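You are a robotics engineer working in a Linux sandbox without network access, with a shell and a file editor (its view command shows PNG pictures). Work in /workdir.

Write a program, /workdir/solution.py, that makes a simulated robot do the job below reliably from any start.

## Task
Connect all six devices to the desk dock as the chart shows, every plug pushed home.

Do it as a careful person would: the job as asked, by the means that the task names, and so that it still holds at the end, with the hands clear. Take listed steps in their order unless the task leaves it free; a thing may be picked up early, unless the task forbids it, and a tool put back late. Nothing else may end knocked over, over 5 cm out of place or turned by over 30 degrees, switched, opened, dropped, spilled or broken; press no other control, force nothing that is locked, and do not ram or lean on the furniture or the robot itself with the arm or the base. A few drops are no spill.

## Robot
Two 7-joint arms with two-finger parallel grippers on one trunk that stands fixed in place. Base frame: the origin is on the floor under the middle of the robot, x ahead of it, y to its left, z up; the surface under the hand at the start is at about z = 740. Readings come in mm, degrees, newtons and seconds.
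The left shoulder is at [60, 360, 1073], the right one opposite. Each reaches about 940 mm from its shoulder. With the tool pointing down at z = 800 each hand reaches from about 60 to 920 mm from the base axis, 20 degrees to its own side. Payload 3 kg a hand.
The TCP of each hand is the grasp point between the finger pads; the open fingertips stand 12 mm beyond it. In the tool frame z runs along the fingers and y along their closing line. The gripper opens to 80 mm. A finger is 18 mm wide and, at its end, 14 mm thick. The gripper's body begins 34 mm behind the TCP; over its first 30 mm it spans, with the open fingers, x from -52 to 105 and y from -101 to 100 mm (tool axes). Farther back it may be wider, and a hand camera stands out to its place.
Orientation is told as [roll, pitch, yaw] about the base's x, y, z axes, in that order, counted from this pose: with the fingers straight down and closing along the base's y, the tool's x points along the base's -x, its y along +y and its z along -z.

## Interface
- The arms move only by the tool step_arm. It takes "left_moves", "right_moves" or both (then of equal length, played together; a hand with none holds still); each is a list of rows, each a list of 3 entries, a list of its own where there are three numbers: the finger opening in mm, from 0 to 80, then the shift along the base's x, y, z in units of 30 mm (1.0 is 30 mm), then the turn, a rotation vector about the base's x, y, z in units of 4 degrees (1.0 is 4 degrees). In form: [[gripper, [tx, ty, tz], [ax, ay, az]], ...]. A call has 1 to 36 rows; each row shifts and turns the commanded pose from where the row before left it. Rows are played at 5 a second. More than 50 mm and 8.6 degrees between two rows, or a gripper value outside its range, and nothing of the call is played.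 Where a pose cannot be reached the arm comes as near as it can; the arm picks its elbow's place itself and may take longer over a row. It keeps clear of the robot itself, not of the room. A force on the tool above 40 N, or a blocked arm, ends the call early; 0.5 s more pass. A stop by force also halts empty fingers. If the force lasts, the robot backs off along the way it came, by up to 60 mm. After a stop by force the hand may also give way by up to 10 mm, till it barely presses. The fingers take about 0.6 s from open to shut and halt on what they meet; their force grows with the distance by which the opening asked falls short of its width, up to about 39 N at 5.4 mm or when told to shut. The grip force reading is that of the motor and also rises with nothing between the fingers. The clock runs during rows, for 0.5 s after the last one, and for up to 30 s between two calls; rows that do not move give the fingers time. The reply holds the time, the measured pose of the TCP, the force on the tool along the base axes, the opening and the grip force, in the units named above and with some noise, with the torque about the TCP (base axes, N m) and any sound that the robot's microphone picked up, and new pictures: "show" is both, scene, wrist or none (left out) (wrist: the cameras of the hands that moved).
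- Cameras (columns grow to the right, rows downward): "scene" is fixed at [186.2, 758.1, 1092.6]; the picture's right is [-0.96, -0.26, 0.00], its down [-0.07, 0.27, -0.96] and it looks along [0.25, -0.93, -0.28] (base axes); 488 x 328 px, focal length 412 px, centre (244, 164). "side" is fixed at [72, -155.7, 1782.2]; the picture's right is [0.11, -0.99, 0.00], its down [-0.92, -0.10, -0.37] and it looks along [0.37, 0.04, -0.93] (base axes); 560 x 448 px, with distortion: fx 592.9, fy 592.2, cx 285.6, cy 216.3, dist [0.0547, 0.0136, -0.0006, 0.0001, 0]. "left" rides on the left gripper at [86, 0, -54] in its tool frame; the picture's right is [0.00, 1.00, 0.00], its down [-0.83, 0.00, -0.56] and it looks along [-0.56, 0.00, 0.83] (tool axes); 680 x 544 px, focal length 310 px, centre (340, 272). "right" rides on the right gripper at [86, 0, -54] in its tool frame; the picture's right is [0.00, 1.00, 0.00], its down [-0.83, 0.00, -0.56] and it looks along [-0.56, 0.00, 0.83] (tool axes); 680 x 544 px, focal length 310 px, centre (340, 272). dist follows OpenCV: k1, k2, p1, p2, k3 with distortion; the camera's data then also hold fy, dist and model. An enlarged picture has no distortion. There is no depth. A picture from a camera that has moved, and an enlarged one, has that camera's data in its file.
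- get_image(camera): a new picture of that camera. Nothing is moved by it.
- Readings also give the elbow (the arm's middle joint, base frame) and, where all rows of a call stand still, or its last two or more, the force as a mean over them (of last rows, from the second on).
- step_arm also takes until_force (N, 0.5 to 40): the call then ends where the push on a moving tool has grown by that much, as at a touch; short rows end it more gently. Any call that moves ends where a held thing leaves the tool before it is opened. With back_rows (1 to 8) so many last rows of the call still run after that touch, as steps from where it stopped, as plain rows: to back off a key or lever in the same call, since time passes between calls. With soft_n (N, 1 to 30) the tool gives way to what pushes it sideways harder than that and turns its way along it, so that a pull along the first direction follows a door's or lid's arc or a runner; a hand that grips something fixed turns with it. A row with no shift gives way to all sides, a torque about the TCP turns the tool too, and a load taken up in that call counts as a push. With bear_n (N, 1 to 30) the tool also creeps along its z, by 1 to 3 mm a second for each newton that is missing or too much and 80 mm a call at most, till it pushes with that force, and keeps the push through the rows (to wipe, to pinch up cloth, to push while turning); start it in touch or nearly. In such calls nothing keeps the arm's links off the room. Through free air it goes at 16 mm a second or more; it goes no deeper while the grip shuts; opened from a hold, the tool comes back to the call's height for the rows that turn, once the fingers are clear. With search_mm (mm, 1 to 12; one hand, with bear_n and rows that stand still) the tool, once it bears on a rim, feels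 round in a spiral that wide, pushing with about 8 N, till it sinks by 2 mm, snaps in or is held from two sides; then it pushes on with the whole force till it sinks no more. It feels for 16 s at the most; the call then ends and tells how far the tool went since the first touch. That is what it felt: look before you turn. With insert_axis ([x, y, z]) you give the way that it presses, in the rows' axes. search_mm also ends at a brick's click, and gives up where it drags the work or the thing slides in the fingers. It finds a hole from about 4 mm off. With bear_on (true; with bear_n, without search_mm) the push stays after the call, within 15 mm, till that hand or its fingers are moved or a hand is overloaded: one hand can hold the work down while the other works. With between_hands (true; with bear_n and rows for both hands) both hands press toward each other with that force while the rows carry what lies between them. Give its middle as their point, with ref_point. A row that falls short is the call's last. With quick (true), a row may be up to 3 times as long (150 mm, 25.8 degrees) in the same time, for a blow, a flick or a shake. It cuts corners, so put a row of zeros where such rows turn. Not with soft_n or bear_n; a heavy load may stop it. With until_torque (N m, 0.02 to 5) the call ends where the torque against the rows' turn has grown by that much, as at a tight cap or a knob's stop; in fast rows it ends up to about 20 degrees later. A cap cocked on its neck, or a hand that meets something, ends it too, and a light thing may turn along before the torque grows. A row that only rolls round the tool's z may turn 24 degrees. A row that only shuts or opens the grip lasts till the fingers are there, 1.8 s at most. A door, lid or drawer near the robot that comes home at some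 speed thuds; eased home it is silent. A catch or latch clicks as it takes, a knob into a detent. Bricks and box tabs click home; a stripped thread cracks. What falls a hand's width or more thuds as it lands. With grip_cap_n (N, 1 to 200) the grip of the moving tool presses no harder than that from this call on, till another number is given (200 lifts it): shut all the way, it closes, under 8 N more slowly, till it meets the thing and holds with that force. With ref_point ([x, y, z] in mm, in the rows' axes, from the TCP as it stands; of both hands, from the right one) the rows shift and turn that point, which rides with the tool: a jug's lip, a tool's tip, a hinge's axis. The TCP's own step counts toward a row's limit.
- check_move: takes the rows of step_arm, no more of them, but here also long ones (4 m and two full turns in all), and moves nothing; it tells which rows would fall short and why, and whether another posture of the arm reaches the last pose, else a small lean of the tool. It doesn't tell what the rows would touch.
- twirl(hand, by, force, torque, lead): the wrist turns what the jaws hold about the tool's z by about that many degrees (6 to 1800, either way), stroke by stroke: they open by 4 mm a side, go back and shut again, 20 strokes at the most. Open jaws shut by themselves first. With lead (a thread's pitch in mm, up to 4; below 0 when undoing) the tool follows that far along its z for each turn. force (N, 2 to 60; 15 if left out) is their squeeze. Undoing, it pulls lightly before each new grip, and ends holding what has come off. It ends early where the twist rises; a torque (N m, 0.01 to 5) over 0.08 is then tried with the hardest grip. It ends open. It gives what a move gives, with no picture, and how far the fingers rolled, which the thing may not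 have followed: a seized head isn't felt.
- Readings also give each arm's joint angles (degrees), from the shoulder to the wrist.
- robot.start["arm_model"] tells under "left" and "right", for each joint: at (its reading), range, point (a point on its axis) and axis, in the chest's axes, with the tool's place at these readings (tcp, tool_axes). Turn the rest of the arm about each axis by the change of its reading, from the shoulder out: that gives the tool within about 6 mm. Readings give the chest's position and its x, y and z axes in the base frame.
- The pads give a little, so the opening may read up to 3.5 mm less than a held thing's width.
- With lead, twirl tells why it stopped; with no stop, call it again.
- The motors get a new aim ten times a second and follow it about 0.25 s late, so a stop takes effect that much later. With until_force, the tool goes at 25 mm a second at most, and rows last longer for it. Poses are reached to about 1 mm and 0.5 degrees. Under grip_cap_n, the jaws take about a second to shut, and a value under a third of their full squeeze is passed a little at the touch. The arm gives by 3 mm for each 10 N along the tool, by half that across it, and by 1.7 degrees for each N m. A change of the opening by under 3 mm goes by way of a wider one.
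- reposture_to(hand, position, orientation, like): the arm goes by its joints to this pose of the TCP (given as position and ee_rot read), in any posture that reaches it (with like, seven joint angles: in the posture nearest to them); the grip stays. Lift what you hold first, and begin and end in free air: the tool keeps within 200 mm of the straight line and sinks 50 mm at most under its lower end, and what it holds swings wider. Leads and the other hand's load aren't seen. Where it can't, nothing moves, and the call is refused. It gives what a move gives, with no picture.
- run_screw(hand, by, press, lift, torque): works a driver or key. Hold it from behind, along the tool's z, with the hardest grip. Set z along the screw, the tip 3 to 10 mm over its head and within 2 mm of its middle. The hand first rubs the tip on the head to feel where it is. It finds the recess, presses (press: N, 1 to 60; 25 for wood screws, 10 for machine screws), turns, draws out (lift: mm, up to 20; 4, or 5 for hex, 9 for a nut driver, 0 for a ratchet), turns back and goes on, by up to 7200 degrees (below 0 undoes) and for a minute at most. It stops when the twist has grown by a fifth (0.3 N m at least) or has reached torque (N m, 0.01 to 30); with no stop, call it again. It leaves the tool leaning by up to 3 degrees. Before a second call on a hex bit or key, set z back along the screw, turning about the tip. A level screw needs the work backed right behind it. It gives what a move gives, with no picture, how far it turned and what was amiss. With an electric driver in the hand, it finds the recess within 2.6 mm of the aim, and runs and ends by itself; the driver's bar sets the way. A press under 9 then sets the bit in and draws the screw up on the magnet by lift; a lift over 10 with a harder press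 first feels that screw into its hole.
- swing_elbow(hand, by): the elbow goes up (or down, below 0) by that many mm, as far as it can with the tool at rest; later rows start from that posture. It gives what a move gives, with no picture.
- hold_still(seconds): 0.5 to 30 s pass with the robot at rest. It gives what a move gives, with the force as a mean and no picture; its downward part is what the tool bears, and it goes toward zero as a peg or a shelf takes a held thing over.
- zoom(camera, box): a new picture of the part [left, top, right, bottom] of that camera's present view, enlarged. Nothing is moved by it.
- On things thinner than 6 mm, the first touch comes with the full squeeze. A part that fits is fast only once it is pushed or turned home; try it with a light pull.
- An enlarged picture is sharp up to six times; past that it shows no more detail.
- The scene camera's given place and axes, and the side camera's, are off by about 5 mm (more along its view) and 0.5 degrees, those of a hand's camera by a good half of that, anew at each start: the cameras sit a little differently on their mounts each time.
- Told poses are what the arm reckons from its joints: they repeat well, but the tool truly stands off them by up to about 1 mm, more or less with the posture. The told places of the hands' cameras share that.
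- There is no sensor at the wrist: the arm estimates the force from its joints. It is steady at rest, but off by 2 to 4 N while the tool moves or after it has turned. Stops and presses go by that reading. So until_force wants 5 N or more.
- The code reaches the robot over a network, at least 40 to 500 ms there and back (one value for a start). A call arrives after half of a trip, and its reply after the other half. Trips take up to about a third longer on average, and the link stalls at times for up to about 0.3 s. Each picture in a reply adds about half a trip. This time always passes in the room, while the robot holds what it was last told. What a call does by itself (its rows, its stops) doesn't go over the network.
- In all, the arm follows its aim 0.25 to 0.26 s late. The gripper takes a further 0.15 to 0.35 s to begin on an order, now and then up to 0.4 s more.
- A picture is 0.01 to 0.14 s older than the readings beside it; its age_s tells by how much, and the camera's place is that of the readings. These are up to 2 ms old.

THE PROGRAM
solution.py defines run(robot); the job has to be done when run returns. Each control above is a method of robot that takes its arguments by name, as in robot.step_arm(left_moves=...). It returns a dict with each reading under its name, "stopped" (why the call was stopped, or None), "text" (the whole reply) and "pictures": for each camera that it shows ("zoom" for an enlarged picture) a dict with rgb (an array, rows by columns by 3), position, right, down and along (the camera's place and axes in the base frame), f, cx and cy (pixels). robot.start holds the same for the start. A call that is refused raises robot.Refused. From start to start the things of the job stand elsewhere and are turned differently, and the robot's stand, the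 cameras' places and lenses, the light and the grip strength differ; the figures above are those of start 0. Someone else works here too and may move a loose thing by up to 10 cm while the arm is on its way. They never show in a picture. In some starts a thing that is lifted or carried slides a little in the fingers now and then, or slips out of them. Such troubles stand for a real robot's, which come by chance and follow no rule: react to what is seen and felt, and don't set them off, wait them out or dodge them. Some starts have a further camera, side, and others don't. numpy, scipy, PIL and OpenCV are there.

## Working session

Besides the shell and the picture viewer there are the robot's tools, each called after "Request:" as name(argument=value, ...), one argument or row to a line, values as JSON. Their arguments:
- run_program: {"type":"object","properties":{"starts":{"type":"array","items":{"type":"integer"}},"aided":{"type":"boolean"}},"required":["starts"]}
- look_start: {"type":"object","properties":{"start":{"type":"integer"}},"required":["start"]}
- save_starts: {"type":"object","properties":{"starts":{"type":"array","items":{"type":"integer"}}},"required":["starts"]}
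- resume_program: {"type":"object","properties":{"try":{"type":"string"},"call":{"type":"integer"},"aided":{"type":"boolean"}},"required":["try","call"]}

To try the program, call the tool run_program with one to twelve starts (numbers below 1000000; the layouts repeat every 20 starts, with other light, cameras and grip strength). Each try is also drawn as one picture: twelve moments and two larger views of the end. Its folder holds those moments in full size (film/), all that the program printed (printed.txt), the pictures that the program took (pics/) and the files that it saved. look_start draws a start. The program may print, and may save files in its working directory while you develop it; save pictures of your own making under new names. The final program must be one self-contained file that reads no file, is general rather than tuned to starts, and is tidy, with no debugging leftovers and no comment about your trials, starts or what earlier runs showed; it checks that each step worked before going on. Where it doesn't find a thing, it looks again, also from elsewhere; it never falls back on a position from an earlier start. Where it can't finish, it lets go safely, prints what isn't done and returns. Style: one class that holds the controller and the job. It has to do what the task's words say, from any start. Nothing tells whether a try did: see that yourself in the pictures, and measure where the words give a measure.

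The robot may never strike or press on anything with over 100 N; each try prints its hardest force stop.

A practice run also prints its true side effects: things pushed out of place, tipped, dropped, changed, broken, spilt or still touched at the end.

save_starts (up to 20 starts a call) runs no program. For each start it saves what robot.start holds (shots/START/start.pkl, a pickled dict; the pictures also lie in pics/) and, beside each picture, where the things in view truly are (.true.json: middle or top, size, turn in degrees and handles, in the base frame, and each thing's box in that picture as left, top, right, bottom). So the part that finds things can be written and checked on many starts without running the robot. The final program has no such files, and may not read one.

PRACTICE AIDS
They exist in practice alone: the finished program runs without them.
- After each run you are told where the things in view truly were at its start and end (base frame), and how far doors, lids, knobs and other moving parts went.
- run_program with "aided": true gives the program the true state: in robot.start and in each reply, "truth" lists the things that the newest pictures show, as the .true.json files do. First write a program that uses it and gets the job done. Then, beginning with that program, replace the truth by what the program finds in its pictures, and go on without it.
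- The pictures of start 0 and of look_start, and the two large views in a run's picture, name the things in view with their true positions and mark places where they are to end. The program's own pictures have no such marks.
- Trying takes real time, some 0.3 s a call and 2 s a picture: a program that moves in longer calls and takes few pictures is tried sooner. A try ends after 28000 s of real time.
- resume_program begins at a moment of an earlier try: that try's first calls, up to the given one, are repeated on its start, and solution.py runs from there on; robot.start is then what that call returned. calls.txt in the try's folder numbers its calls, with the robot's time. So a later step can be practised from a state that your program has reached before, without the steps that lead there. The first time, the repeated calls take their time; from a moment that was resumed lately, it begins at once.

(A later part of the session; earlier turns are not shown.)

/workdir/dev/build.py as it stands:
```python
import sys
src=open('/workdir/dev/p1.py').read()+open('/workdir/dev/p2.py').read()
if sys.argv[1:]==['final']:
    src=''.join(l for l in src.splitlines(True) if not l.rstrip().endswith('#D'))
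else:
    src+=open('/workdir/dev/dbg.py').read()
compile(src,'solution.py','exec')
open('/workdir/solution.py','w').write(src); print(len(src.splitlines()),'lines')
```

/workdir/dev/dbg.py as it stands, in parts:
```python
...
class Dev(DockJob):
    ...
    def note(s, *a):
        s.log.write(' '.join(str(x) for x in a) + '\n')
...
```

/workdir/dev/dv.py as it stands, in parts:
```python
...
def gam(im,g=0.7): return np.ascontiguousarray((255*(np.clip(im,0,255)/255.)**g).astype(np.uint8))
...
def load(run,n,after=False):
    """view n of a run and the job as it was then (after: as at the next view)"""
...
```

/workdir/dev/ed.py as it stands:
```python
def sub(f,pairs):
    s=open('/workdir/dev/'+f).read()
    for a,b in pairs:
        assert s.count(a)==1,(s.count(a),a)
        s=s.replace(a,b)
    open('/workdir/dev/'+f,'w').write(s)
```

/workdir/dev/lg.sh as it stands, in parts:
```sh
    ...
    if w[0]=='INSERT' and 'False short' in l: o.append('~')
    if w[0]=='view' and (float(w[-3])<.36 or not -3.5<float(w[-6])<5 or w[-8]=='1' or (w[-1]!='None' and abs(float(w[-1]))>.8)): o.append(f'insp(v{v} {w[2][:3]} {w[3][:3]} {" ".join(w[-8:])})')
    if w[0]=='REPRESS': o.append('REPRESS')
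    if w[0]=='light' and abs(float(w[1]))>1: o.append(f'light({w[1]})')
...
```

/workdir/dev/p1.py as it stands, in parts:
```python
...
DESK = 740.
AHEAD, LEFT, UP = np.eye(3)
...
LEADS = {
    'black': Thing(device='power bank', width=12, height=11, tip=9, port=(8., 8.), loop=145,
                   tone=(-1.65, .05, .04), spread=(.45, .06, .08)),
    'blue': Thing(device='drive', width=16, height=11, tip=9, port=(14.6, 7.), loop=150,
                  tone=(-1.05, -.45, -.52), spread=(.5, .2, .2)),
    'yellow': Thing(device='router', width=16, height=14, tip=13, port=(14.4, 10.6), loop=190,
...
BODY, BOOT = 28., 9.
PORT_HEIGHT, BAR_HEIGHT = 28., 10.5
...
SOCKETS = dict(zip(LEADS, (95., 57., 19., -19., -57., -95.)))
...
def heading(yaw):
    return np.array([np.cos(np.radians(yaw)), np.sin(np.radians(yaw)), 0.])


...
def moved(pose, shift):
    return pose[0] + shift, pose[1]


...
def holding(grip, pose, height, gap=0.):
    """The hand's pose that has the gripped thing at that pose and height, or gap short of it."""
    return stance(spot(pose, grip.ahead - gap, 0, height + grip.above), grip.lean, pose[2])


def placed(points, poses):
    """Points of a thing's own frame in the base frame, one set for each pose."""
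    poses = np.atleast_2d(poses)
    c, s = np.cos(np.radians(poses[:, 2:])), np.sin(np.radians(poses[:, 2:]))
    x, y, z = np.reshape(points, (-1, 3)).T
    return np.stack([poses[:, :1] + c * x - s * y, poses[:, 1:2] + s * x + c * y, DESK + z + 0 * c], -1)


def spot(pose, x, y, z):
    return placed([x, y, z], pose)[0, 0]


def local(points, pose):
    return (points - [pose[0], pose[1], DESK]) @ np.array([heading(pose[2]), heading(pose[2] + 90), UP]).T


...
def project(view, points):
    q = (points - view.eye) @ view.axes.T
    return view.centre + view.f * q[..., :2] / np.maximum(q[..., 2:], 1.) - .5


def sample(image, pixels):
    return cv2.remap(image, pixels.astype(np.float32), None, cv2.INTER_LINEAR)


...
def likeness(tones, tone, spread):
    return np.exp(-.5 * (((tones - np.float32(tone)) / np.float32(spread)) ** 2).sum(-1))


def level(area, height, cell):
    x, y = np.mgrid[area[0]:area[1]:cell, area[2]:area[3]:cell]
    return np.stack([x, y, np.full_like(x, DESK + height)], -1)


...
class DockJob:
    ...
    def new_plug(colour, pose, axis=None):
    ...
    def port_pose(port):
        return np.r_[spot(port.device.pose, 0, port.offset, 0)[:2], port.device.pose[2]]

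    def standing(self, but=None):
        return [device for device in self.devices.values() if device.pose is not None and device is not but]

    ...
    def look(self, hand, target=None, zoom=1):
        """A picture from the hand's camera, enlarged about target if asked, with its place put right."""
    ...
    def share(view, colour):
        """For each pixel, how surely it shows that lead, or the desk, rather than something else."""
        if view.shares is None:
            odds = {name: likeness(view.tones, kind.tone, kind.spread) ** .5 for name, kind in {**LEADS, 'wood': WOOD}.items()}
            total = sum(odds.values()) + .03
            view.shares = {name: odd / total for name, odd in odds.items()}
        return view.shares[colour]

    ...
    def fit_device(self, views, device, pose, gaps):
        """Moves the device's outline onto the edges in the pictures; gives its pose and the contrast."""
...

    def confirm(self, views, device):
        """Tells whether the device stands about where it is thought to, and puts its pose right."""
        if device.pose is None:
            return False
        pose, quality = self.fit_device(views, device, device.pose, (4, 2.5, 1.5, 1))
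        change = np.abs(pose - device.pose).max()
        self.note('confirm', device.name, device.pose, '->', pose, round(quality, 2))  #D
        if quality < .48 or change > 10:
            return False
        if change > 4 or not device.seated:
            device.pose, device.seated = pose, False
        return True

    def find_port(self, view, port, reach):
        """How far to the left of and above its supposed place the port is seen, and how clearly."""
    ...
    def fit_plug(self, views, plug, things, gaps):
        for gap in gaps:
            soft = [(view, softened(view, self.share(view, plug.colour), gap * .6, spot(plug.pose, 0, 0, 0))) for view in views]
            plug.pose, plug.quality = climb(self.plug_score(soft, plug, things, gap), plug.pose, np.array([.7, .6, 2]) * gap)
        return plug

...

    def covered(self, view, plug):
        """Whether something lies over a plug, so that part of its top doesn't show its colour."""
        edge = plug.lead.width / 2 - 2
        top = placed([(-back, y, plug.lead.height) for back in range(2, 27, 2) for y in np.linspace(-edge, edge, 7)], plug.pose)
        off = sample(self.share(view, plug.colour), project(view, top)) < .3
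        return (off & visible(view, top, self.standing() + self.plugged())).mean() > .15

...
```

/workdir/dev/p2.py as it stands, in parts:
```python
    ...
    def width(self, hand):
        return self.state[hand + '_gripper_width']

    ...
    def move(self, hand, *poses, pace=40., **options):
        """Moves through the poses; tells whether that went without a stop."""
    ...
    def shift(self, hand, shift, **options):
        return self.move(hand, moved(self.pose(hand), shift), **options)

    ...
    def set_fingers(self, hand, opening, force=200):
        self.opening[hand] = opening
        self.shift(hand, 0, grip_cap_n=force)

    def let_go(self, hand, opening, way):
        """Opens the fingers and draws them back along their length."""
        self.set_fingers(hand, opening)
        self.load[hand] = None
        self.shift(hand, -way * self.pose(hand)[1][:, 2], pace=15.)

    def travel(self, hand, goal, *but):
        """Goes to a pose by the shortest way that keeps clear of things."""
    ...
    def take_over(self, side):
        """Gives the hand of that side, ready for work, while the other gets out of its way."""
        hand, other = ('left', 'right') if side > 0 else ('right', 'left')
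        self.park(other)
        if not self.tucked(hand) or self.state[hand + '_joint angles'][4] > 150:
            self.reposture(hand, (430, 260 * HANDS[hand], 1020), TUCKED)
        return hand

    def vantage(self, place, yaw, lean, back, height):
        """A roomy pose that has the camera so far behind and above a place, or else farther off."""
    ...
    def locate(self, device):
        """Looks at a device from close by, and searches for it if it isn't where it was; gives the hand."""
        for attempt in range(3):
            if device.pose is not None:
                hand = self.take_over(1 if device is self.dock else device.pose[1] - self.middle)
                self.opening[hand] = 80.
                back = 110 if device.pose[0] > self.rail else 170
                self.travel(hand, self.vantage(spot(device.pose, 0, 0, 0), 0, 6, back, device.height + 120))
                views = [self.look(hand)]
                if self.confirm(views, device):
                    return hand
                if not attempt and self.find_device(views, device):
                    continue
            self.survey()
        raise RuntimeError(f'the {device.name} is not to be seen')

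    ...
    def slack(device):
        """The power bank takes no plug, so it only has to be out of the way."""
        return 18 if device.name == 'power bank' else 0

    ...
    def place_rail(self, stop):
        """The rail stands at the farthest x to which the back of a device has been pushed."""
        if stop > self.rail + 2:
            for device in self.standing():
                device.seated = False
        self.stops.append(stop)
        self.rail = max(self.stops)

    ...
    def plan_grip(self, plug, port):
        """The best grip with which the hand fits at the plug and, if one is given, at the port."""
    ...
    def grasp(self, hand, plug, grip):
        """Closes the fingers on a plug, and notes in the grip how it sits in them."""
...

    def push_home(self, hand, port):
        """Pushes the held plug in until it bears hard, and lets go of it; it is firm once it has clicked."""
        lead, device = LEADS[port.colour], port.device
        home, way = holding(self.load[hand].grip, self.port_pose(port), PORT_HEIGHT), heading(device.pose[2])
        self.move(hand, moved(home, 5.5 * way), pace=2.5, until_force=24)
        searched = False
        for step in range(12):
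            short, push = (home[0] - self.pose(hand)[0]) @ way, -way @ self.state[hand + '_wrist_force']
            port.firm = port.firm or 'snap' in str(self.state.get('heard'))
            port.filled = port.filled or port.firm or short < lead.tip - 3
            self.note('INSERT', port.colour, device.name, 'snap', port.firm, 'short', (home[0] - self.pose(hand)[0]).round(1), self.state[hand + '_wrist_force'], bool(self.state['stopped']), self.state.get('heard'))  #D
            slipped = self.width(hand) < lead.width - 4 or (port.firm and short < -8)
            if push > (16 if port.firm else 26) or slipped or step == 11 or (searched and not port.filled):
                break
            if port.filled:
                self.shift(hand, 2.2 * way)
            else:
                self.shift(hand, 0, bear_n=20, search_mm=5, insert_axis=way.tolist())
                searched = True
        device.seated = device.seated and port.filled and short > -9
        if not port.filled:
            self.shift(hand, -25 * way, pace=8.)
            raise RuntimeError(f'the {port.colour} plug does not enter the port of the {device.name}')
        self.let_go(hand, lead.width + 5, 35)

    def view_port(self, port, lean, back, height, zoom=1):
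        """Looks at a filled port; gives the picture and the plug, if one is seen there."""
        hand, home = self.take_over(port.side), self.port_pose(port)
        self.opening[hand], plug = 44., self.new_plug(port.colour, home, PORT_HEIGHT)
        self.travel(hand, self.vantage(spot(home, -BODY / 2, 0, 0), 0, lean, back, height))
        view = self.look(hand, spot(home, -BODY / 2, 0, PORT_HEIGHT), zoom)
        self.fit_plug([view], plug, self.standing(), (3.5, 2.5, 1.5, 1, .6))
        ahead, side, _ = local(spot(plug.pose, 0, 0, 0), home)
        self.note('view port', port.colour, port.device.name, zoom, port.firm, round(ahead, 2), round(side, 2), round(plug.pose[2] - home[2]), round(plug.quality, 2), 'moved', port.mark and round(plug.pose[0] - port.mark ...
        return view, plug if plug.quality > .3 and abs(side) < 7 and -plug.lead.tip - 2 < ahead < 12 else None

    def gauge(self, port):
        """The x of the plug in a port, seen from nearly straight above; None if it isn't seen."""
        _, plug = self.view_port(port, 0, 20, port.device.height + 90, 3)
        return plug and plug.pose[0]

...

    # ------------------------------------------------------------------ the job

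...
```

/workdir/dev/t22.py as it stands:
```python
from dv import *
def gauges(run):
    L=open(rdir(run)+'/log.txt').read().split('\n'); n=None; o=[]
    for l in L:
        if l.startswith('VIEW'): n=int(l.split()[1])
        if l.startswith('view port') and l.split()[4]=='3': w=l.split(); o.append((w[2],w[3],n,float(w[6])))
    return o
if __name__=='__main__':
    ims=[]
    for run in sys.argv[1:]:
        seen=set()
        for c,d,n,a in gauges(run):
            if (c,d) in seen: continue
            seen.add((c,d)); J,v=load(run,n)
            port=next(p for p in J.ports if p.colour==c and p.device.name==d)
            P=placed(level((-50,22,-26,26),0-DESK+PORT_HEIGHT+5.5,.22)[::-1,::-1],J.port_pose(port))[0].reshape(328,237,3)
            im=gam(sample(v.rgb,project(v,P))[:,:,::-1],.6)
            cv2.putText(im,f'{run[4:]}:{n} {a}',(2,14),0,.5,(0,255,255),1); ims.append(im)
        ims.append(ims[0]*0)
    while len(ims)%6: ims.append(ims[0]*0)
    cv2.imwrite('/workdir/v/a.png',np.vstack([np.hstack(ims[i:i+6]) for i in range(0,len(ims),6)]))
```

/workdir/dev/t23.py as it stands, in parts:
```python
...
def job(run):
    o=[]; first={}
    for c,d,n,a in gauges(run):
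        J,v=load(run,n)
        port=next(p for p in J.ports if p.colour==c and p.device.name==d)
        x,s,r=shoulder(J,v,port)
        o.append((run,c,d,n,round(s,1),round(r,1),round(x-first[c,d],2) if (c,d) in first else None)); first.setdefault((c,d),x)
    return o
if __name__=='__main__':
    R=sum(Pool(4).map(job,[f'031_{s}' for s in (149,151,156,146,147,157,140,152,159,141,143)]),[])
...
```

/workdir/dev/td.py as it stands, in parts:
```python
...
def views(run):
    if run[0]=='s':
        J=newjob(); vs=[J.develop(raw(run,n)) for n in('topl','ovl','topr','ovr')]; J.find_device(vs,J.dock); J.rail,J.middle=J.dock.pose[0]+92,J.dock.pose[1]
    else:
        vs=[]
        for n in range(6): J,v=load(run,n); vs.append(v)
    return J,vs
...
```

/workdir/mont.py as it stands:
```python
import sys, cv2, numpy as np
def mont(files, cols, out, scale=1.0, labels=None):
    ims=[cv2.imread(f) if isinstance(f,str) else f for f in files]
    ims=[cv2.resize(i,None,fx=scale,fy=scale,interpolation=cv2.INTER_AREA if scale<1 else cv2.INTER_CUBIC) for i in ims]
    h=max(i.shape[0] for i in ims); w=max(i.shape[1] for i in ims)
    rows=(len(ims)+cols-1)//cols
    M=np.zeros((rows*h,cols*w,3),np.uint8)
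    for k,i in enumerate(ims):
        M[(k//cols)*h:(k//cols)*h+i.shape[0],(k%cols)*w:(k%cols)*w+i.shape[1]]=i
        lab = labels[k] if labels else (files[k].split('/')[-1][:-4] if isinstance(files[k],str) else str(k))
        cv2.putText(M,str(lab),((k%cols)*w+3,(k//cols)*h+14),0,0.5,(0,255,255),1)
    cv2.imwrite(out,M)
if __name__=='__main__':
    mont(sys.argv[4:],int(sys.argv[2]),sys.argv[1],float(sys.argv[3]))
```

```bash
cd /workdir/dev; cat > t24.py <<'E'
from dv import *
from multiprocessing import Pool
import re
def find_bars(J,view,pose):
    grid=np.mgrid[-70:70.1:1,-5:5.1:1].reshape(2,-1).T
    shifts=grid[:,:1,None]*heading(pose[2]+90)+grid[:,1:,None]*UP
    score=0
    for colour,socket in SOCKETS.items():
        across=np.arange(-18,19,3)
        points=placed([(0,socket+y,BAR_HEIGHT) for y in across],pose)
        score=score+sample(J.share(view,colour),project(view,points+shifts))@np.where(abs(across)<13,1/9,-1/4)/5
    k=np.argmax(score); far=np.abs(grid[:,0]-grid[k,0])>12
    return grid[k],score[k],score[far].max()
def job(R):
    run=os.path.basename(R).replace('_start','_'); o=[]
    L=open(R+'/log.txt').read().split('\n')
    m=re.search(r"'dock': \(array\(\[ *(\S+) +(\S+)",L[-2]); 
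    if not m: return o
    y=float(m[2])
    for i,l in enumerate(L):
        if l.startswith('confirm dock') and L[i-1].startswith('VIEW') and not L[i-2].startswith('VIEW'):
            n=int(L[i-1].split()[1]); J,v=load(run,n)
            pose,q=J.fit_device([v],J.dock,J.dock.pose,(4,2.5,1.5,1))
            g,s,s2=find_bars(J,v,pose)
            o.append((run,n,sum(p.filled for p in J.ports),round(q,2),g[0],g[1],round(s,2),round(s2,2),round(pose[1]+g[0]-y,1)))
    return o
if __name__=='__main__':
    R=sum(Pool(4).map(job,sorted(glob.glob('/workdir/runs/02[4679]_*')+glob.glob('/workdir/runs/031_*'))),[])
    a=np.array([r[2:] for r in R],float); print(len(a)); print(np.percentile(a,[0,5,50,95,100],axis=0))
    for r in R:
        if r[6]<.35 or abs(r[4])>4 or abs(r[8])>3: print(*r)
E
python t24.py
```

```text
multiprocessing.pool.RemoteTraceback: 
"""
Traceback (most recent call last):
  File "/workdir/dev/t24.py", line 19, in job
    y=float(m[2])
ValueError: could not convert string to float: '-59.8,'
"""

The above exception was the direct cause of the following exception:

Traceback (most recent call last):
  File "/workdir/dev/t24.py", line 28, in <module>
    R=sum(Pool(4).map(job,sorted(glob.glob('/workdir/runs/02[4679]_*')+glob.glob('/workdir/runs/031_*'))),[])
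          ~~~~~~~~~~~^^^^^^^^^^^^^^^^^^^^^^^^^^^^^^^^^^^^^^^^^^^^^^^^^^^^^^^^^^^^^^^^^^^^^^^^^^^^^^^^^^^^
ValueError: could not convert string to float: '-59.8,'
```

```bash
cd /workdir/dev; sed -i "s/m=re.search(r\"'dock'.*/m=re.search(r\"'dock': \\\\(array\\\\(\\\\[ *([-\\\\d.]+)[ ,]+([-\\\\d.]+)\",L[-2])/" t24.py; python t24.py; cat > t25.py <<'E'
from t22 import *
ims=[]
for run in ('031_149','031_156','031_143'):
    for c,d,n,a in gauges(run):
        if c!='black': continue
        J,v=load(run,n); port=J.ports[0]
        P=placed(level((-42,-16,-13,13),0-DESK+PORT_HEIGHT+3,.2)[::-1,::-1],J.port_pose(port))[0].reshape(130,130,3)
        u=project(v,P); t=sample(v.tones,u); own=np.median(t[:30,55:75],(0,1))
        a=gam(sample(v.rgb,u)[:,:,::-1],.6); g=lambda x: np.uint8(np.repeat(x[...,None],3,2)*255)
        ims.append(np.vstack([a,g(sample(J.share(v,'black'),u)),g(likeness(t,own,LEADS['black'].spread))]))
cv2.imwrite('/workdir/v/a.png',np.hstack(ims))
E
python t25.py
```

```text
252
[[   0.      0.39  -51.     -5.      0.04    0.03 -104.9 ]
 [   0.      0.5   -17.     -4.      0.06    0.05  -92.08]
 [   0.      0.69    0.      0.      0.68    0.1    -0.6 ]
 [   9.45    0.76   26.25    4.      0.82    0.22    4.05]
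 [  11.      0.81   67.      5.      0.87    0.29   50.2 ]]
024_67 6 0 0.74 0.0 -2.0 0.85 0.09 8.7
024_75 6 0 0.65 -2.0 -1.0 0.71 0.12 -3.3
026_105 6 0 0.67 -4.0 -5.0 0.63 0.1 -4.0
026_105 7 0 0.7 -4.0 -2.0 0.59 0.13 -3.4
026_114 6 0 0.69 0.0 0.0 0.77 0.12 3.2
027_105 6 0 0.66 -5.0 -2.0 0.68 0.11 -3.8
027_105 7 0 0.68 -6.0 -2.0 0.69 0.16 -4.2
027_106 6 0 0.7 -1.0 0.0 0.81 0.08 -3.1
027_107 6 0 0.72 -1.0 -2.0 0.73 0.1 5.9
027_109 6 0 0.75 -1.0 0.0 0.79 0.09 -33.0
027_109 7 0 0.71 0.0 -2.0 0.8 0.09 -30.4
027_109 58 11 0.79 0.0 1.0 0.55 0.15 -30.1
027_109 61 11 0.79 0.0 0.0 0.56 0.16 -30.1
027_109 94 9 0.48 65.0 5.0 0.12 0.12 30.7
027_109 95 9 0.51 40.0 5.0 0.15 0.15 -41.8
027_109 97 9 0.52 -17.0 -2.0 0.16 0.15 -102.2
027_109 98 9 0.49 15.0 -4.0 0.2 0.15 -69.0
027_109 99 9 0.5 62.0 5.0 0.06 0.03 -55.6
027_109 101 9 0.53 67.0 5.0 0.14 0.08 -47.2
027_109 102 9 0.49 57.0 0.0 0.13 0.13 -29.6
027_109 109 9 0.54 -45.0 -4.0 0.18 0.14 -73.4
027_109 110 9 0.5 -2.0 3.0 0.1 0.08 -43.6
027_109 111 9 0.63 -39.0 -3.0 0.06 0.06 -89.6
027_109 118 9 0.58 -24.0 -1.0 0.06 0.06 -76.0
027_109 125 9 0.62 -22.0 0.0 0.07 0.07 -71.2
027_109 132 9 0.52 -7.0 -1.0 0.06 0.04 -85.2
027_109 133 9 0.53 6.0 5.0 0.06 0.06 -65.2
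027_109 134 9 0.51 9.0 1.0 0.05 0.05 -65.8
027_109 135 9 0.54 3.0 -1.0 0.06 0.06 -70.4
027_109 136 9 0.51 -12.0 -2.0 0.06 0.05 -85.8
027_109 137 9 0.54 -14.0 -5.0 0.06 0.05 -89.8
027_109 138 9 0.53 -11.0 -1.0 0.05 0.05 -85.0
027_109 139 9 0.5 7.0 5.0 0.06 0.06 -67.0
027_109 140 9 0.54 5.0 4.0 0.06 0.06 -70.2
027_109 141 9 0.58 2.0 0.0 0.06 0.05 -72.4
027_109 142 9 0.58 3.0 -1.0 0.06 0.05 -70.8
027_109 143 9 0.53 2.0 1.0 0.06 0.06 -67.0
027_109 146 9 0.54 6.0 -4.0 0.04 0.03 -54.6
027_109 147 9 0.5 6.0 -4.0 0.05 0.04 -52.2
027_109 148 9 0.55 6.0 -3.0 0.06 0.05 -53.8
027_109 169 8 0.6 -41.0 -1.0 0.06 0.05 -89.4
027_109 172 8 0.59 -47.0 -4.0 0.06 0.05 -95.4
027_109 175 7 0.58 55.0 -2.0 0.08 0.07 6.0
027_109 178 6 0.57 62.0 0.0 0.08 0.07 12.8
027_109 182 5 0.56 45.0 -2.0 0.07 0.07 -4.4
027_109 183 5 0.57 44.0 -1.0 0.07 0.06 -5.8
027_109 293 5 0.45 58.0 2.0 0.17 0.1 20.4
027_109 294 5 0.55 -10.0 -3.0 0.09 0.07 -100.1
027_109 298 5 0.65 -7.0 2.0 0.06 0.04 -97.7
027_109 299 5 0.5 11.0 -5.0 0.12 0.08 -74.5
027_109 300 5 0.49 13.0 -1.0 0.09 0.07 -75.1
027_109 301 5 0.51 -15.0 0.0 0.11 0.07 -99.1
027_109 302 5 0.51 -12.0 -4.0 0.07 0.07 -96.5
027_109 303 5 0.52 13.0 -5.0 0.08 0.07 -73.7
027_109 304 5 0.5 -6.0 -1.0 0.08 0.07 -92.3
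027_109 306 5 0.5 -16.0 5.0 0.08 0.08 -101.3
027_109 307 5 0.51 -19.0 5.0 0.09 0.07 -104.9
027_109 308 5 0.51 13.0 -4.0 0.08 0.07 -74.9
027_109 309 5 0.5 7.0 -2.0 0.1 0.07 -77.1
027_109 310 5 0.51 -11.0 -4.0 0.08 0.06 -97.5
027_109 311 5 0.51 8.0 -5.0 0.1 0.09 -75.1
027_109 312 5 0.49 7.0 -3.0 0.08 0.08 -77.5
027_109 314 5 0.51 1.0 4.0 0.08 0.08 -84.1
027_109 315 5 0.51 -14.0 2.0 0.09 0.07 -99.5
027_109 316 5 0.5 -17.0 2.0 0.09 0.06 -100.5
027_109 317 5 0.48 10.0 -3.0 0.08 0.07 -76.1
027_109 318 5 0.52 11.0 -2.0 0.09 0.07 -75.3
027_109 319 5 0.51 -6.0 4.0 0.09 0.09 -91.9
027_109 320 5 0.5 -15.0 5.0 0.08 0.08 -101.3
027_109 324 5 0.39 -9.0 -4.0 0.08 0.08 -82.5
027_109 331 5 0.59 47.0 0.0 0.11 0.1 50.2
027_109 338 5 0.6 11.0 5.0 0.1 0.1 15.2
027_109 349 5 0.54 11.0 4.0 0.11 0.1 13.6
027_109 350 5 0.65 42.0 3.0 0.16 0.07 41.2
027_109 411 5 0.56 41.0 3.0 0.14 0.11 45.6
029_105 6 0 0.66 -5.0 -2.0 0.68 0.1 -4.2
029_105 7 0 0.68 -5.0 -2.0 0.68 0.16 -3.4
029_132 6 0 0.65 -2.0 0.0 0.82 0.11 -6.3
029_132 7 0 0.67 -2.0 0.0 0.79 0.14 -6.6
029_132 8 0 0.66 -2.0 0.0 0.87 0.1 -4.0
029_132 61 11 0.69 -2.0 4.0 0.59 0.18 -4.0
031_145 6 0 0.72 0.0 1.0 0.79 0.11 -3.6
031_145 7 0 0.55 -37.0 0.0 0.72 0.08 -4.4
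031_145 8 0 0.52 -36.0 -1.0 0.72 0.09 -4.0
031_145 26 0 0.53 -36.0 -3.0 0.78 0.08 -4.8
031_145 27 0 0.54 -36.0 0.0 0.68 0.1 -3.0
031_145 35 1 0.48 -51.0 -2.0 0.64 0.1 -0.5
031_145 89 5 0.73 4.0 4.0 0.47 0.17 5.2
031_147 6 0 0.72 0.0 -2.0 0.83 0.12 5.1
```

View /workdir/v/a.png

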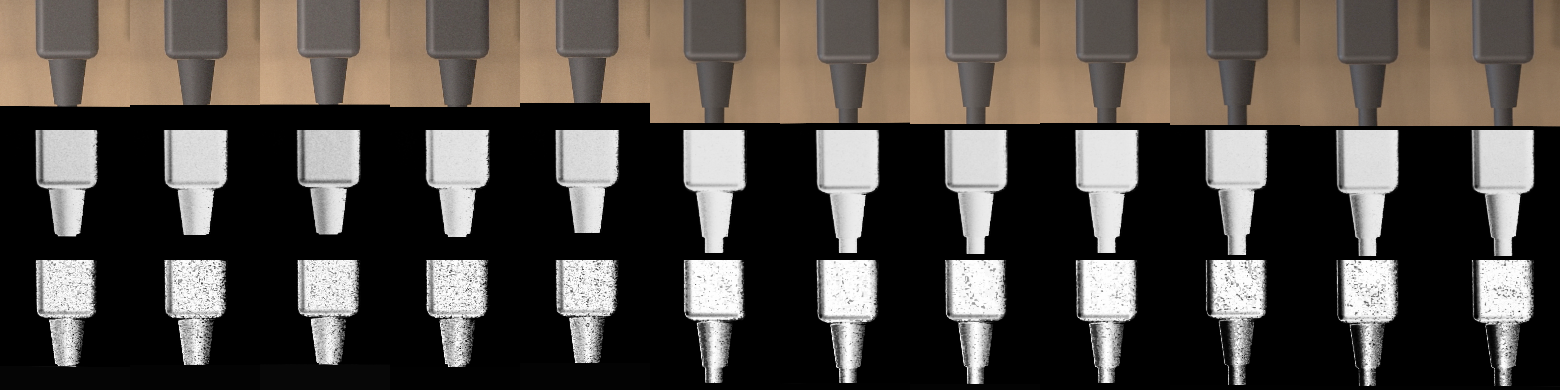

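```bash
cd /workdir/dev; python - <<'E'
from ed import sub
sub('p1.py',[
('''    def confirm(self, views, device):
        """Tells whether the device stands about where it is thought to, and puts its pose right."""
        if device.pose is None:
            return False
        pose, quality = self.fit_device(views, device, device.pose, (4, 2.5, 1.5, 1))
        change = np.abs(pose - device.pose).max()
        self.note('confirm', device.name, device.pose, '->', pose, round(quality, 2))  #D
        if quality < .48 or change > 10:
            return False
        if change > 4 or not device.seated:
            device.pose, device.seated = pose, False
        return True
''','''    def confirm(self, views, device, by_bars=False):
        """Tells whether the device stands about where it is thought to, and puts its pose right."""
        if device.pose is None:
            return False
        pose, quality = self.fit_device(views, device, device.pose, (4, 2.5, 1.5, 1))
        sure = quality > .48 and np.abs(pose - device.pose).max() < 10
        self.note('confirm', device.name, device.pose, '->', pose, round(quality, 2))  #D
        if by_bars:
            (side, _), clarity = self.find_bars(views[0], pose)
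            self.note('bars', side, _, round(clarity, 2))  #D
            pose, sure = np.r_[spot(pose, 0, side, 0)[:2], pose[2]], clarity > .3
        if sure and (np.abs(pose - device.pose).max() > 4 or not device.seated):
            device.pose, device.seated = pose, False
        return sure

    def find_bars(self, view, pose):
        """How far to the left of and above their supposed place the coloured bars under the dock's ports
        are seen, and how clearly."""
        grid, across, score = np.mgrid[-70:71, -5:6].reshape(2, -1).T, np.arange(-18, 19, 3), 0.
        shifts = grid[:, :1, None] * heading(pose[2] + 90) + grid[:, 1:, None] * UP
        for colour, socket in SOCKETS.items():
            points = placed([(0, socket + y, BAR_HEIGHT) for y in across], pose) + shifts
            shares = sample(self.share(view, colour), project(view, points))
            score = score + shares @ np.where(abs(across) < 13, 1 / 9, -1 / 4) / 5
        return grid[np.argmax(score)], score.max()
'''),
('''    def covered(self, view, plug):''','''    def find_shoulder(self, view, port):
        """The x of the rear end of the body of the plug in a port, where it narrows; None if that isn't seen."""
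        side = LEADS[port.colour].width / 2 + 5
        grid = level((-BODY - 8, -BODY + 9, -side, side), PORT_HEIGHT + 3 - DESK, .2)
        plane = placed(grid, self.port_pose(port)).reshape(grid.shape)
        widths = .2 * np.minimum(2 * sample(self.share(view, port.colour), project(view, plane)), 1).sum(1)
        steps = np.convolve(widths, np.repeat([.1, -.1], 10), 'valid')
        self.note('shoulder', port.colour, port.device.name, round(steps.max(), 1), round(grid[np.argmax(steps) + 10, 0, 0] + BODY, 1), 'moved', port.mark and round(plane[np.argmax(steps) + 10, :, 0].mean() - port.mark, 1))  #D
        return plane[np.argmax(steps) + 10, :, 0].mean() if steps.max() > 2.2 else None

    def covered(self, view, plug):'''),
])
s=open('p2.py').read()
a=s.index("    def push_home(self"); b=s.index("    # ------------------------------------------------------------------ the job")
new='''    def push_home(self, hand, port):
        """Pushes the held plug in until it bears hard, and lets go of it; it is firm once it has clicked."""
        lead, device = LEADS[port.colour], port.device
        home, way = holding(self.load[hand].grip, self.port_pose(port), PORT_HEIGHT), heading(device.pose[2])
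        self.move(hand, moved(home, 5.5 * way), pace=2.5, until_force=24)
        searched = False
        for step in range(12):
            short, push = (home[0] - self.pose(hand)[0]) @ way, -way @ self.state[hand + '_wrist_force']
            port.firm = port.firm or 'snap' in str(self.state.get('heard'))
            port.filled = port.filled or port.firm or short < 4
            self.note('INSERT', port.colour, device.name, 'snap', port.firm, 'short', (home[0] - self.pose(hand)[0]).round(1), self.state[hand + '_wrist_force'], bool(self.state['stopped']), self.state.get('heard'))  #D
            entered = port.filled or short < lead.tip - 3
            slipped = self.width(hand) < lead.width - 4 or (port.firm and short < -8)
            if push > (16 if port.firm else 26) or slipped or step == 11 or (searched and not entered):
                break
            if entered:
                self.shift(hand, 2.2 * way)
            else:
                self.shift(hand, 0, bear_n=20, search_mm=5, insert_axis=way.tolist())
                searched = True
        device.seated = device.seated and port.filled and short > -9
        if not port.filled:
            self.shift(hand, -30 * way, pace=8.)
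            raise RuntimeError(f'the {port.colour} plug does not enter the port of the {device.name}')
        self.let_go(hand, lead.width + 5, 35)

    def view_port(self, port, lean, back, height, zoom=1):
        hand, home = self.take_over(port.side), self.port_pose(port)
        self.opening[hand] = 44.
        self.travel(hand, self.vantage(spot(home, -BODY / 2, 0, 0), 0, lean, back, height))
        return self.look(hand, spot(home, -BODY / 2, 0, PORT_HEIGHT), zoom)

    def gauge(self, port):
        """How far forward the plug in a port stands, as seen from nearly straight above."""
        return self.find_shoulder(self.view_port(port, 0, 32, port.device.height + 90, 3), port)

    def inspect(self, port):
        """Tells whether a plug is still as far in as when it was pushed home. If it isn't, or is in
        doubt, it is gripped again and pushed; a port that is seen to be empty is noted."""
        if port.mark and -.9 < (self.gauge(port) or 0) - port.mark < 4:
            return True
        for again in (False, True):
            if again:
                self.locate(port.device)
            view, home = self.view_port(port, 14, 110, 135), self.port_pose(port)
            plug = self.fit_plug([view], self.new_plug(port.colour, home, PORT_HEIGHT), self.standing(), (3.5, 2.5, 1.5, 1))
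            ahead, side, _ = local(spot(plug.pose, 0, 0, 0), home)
            seen = plug.quality > .3 and abs(side) < 7 and -plug.lead.tip - 2 < ahead < 12
            empty = self.find_port(view, port, 8)[1] > .82
            self.note('inspect', port.colour, port.device.name, empty, port.firm, round(ahead, 1), round(side, 1), round(plug.pose[2] - home[2]), round(plug.quality, 2))  #D
            if seen and not empty:
                break
        if empty and not seen:
            port.filled, port.firm, port.mark = False, False, None
            return False
        if port.firm and not port.mark and not (seen and ahead < -3.5):
            return True
        self.note('REPRESS', port.colour, port.device.name)  #D
        port.device.pose[1] += side * seen
        plug.pose = np.r_[spot(self.port_pose(port), ahead * seen, 0, 0)[:2], home[2]]
        hand, grip = self.take_over(port.side), self.plan_grip(plug, port)
        if not grip:
            raise RuntimeError(f'no room for the fingers at the {port.colour} plug')
        self.grasp(hand, plug, grip)
        self.push_home(hand, port)
        port.firm, port.mark = True, self.gauge(port)
        return False

'''
open('p2.py','w').write(s[:a]+new+s[b:])
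sub('p2.py',[
('''        """Opens the fingers and draws them back along their length."""
        self.set_fingers(hand, opening)
        self.load[hand] = None
        self.shift(hand, -way * self.pose(hand)[1][:, 2], pace=15.)
''','''        """Opens the fingers, takes back what the arm has given to a push, and withdraws them along their length."""
        give = min(self.state[hand + '_wrist_force'][0], 0) / 3 * AHEAD
        self.set_fingers(hand, opening)
        self.load[hand], slack = None, moved(self.pose(hand), give)
        self.move(hand, slack, moved(slack, -way * slack[1][:, 2]), pace=15.)
'''),
("                if self.confirm(views, device):\n                    return hand","                if self.confirm(views, device, by_bars=device is self.dock):\n                    return hand"),
('''        if stop > self.rail + 2:
''','''        if not self.stops:
            self.middle = self.dock.pose[1]
        if stop > self.rail + 2:
'''),
])
s=open('lg.sh').read()
i=s.index("    if w[0]=='view'"); j=s.index("    if w[0]=='REPRESS'")
s=s[:i]+'''    if w[0]=='shoulder' and (float(w[3])<2.8 or abs(float(w[4]))>3.9 or (w[-1]!='None' and abs(float(w[-1]))>.6)): o.append(f'sh(v{v} {w[1][:3]} {w[2][:3]} {" ".join(w[3:])})')
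    if w[0]=='inspect': o.append(f'insp(v{v} {w[1][:3]} {" ".join(w[-6:])})')
    if w[0]=='bars' and (abs(float(w[1]))>4 or float(w[3])<.5): o.append(l)
'''+s[j:]
open('lg.sh','w').write(s)
E
python build.py; sed -i 's/x,s,r=shoulder(J,v,port)/J.note=lambda *a: setattr(J,"last",a); x=J.find_shoulder(v,port) or 0; s,r=J.last[3:5]/' t23.py; python t23.py
```

```text
1429 lines
black 23 diff -0.1 0.34 -1.0 0.4 step 4.0 4.2 abs 0.2 0.7 -0.6 2.6
blue 43 diff -0.03 0.19 -0.4 0.4 step 6.9 7.2 abs -0.2 0.63 -1.0 2.0
yellow 42 diff -0.01 0.23 -0.8 0.4 step 5.4 5.6 abs -0.7 0.72 -2.0 1.8
white 42 diff 0.01 0.17 -0.4 0.4 step 10.5 11.0 abs -1.4 1.11 -3.4 2.6
red 48 diff -0.0 0.17 -0.4 0.6 step 3.6 3.7 abs -1.4 1.42 -3.4 4.2
green 43 diff -0.04 0.18 -0.4 0.2 step 3.7 3.8 abs -1.4 1.13 -3.4 2.2
('031_151', 'yellow', 'dock', 82, np.float64(5.7), np.float64(-1.0), np.float64(-0.6))
('031_151', 'yellow', 'dock', 93, np.float64(5.8), np.float64(-1.2), np.float64(-0.8))
('031_143', 'black', 'dock', 65, np.float64(4.1), np.float64(-0.6), np.float64(-1.0))
('031_143', 'red', 'microphone', 77, np.float64(3.8), np.float64(-1.2), np.float64(0.6))
('031_143', 'black', 'dock', 84, np.float64(4.3), np.float64(-0.6), np.float64(-1.0))
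```

```bash
cd /workdir; ls; wc -l dev/p1.py dev/p2.py solution.py; cat dev/build.py; cat dev/lg.sh
```

```text
dev
mont.py
pics
runs
shots
solution.py
start0
v
   622 dev/p1.py
   766 dev/p2.py
  1429 solution.py
  2817 total
import sys
src=open('/workdir/dev/p1.py').read()+open('/workdir/dev/p2.py').read()
if sys.argv[1:]==['final']:
    src=''.join(l for l in src.splitlines(True) if not l.rstrip().endswith('#D'))
else:
    src+=open('/workdir/dev/dbg.py').read()
compile(src,'solution.py','exec')
open('/workdir/solution.py','w').write(src); print(len(src.splitlines()),'lines')
#!/bin/bash
# summary of runs
for r in /workdir/runs/$1*; do echo "== $(basename $r) $(tail -1 $r/printed.txt)"; python3 - $r <<'P'
import sys,re
L=open(sys.argv[1]+'/log.txt').read().split('\n'); o=[]; t=0; v=0
for l in L:
    m=re.match(r'\s+#(\d+) t([\d.]+)',l)
    if m:
        t=float(m[2]); n=m[1]
        if 'passed its limit' in l or 'block' in l: o.append(f'[STOP#{n}]')
        h=re.search(r"heard[^']*",l)
        if h and 'snap' not in h[0]: o.append(f'[{h[0]}#{n}]')
    w=l.split()
    if not w: continue
    if w[0]=='VIEW': v=w[1]
    if w[0]=='TROUBLE': o.append(f'\n  !! t{t:.0f} #{n} v{v} {l[8:120]}\n')
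    if w[0]=='WAY': o.append(f'WAY({w[1][:3]} {w[-1]})')
    if w[0]=='carry': o.append('CARRY')
    if w[0]=='lay': o.append('LAY')
    if w[0]=='draped' and int(w[1])>12: o.append(f'dr{w[1]}')
    if w[0]=='NEXT': o.append(f'{w[1][:3]}/{w[2][:3]}')
    if w[0]=='port' and (float(w[-1])<.85 or abs(float(w[-3]))>3.5): o.append(f'port(v{v} {" ".join(w[-3:])})')
    if w[0]=='INSERT' and 'False short' in l: o.append('~')
    if w[0]=='shoulder' and (float(w[3])<2.8 or abs(float(w[4]))>3.9 or (w[-1]!='None' and abs(float(w[-1]))>.6)): o.append(f'sh(v{v} {w[1][:3]} {w[2][:3]} {" ".join(w[3:])})')
    if w[0]=='inspect': o.append(f'insp(v{v} {w[1][:3]} {" ".join(w[-6:])})')
    if w[0]=='bars' and (abs(float(w[1]))>4 or float(w[3])<.5): o.append(l)
    if w[0]=='REPRESS': o.append('REPRESS')
    if w[0]=='light' and abs(float(w[1]))>1: o.append(f'light({w[1]})')
print(' ',*o)
P
done
```

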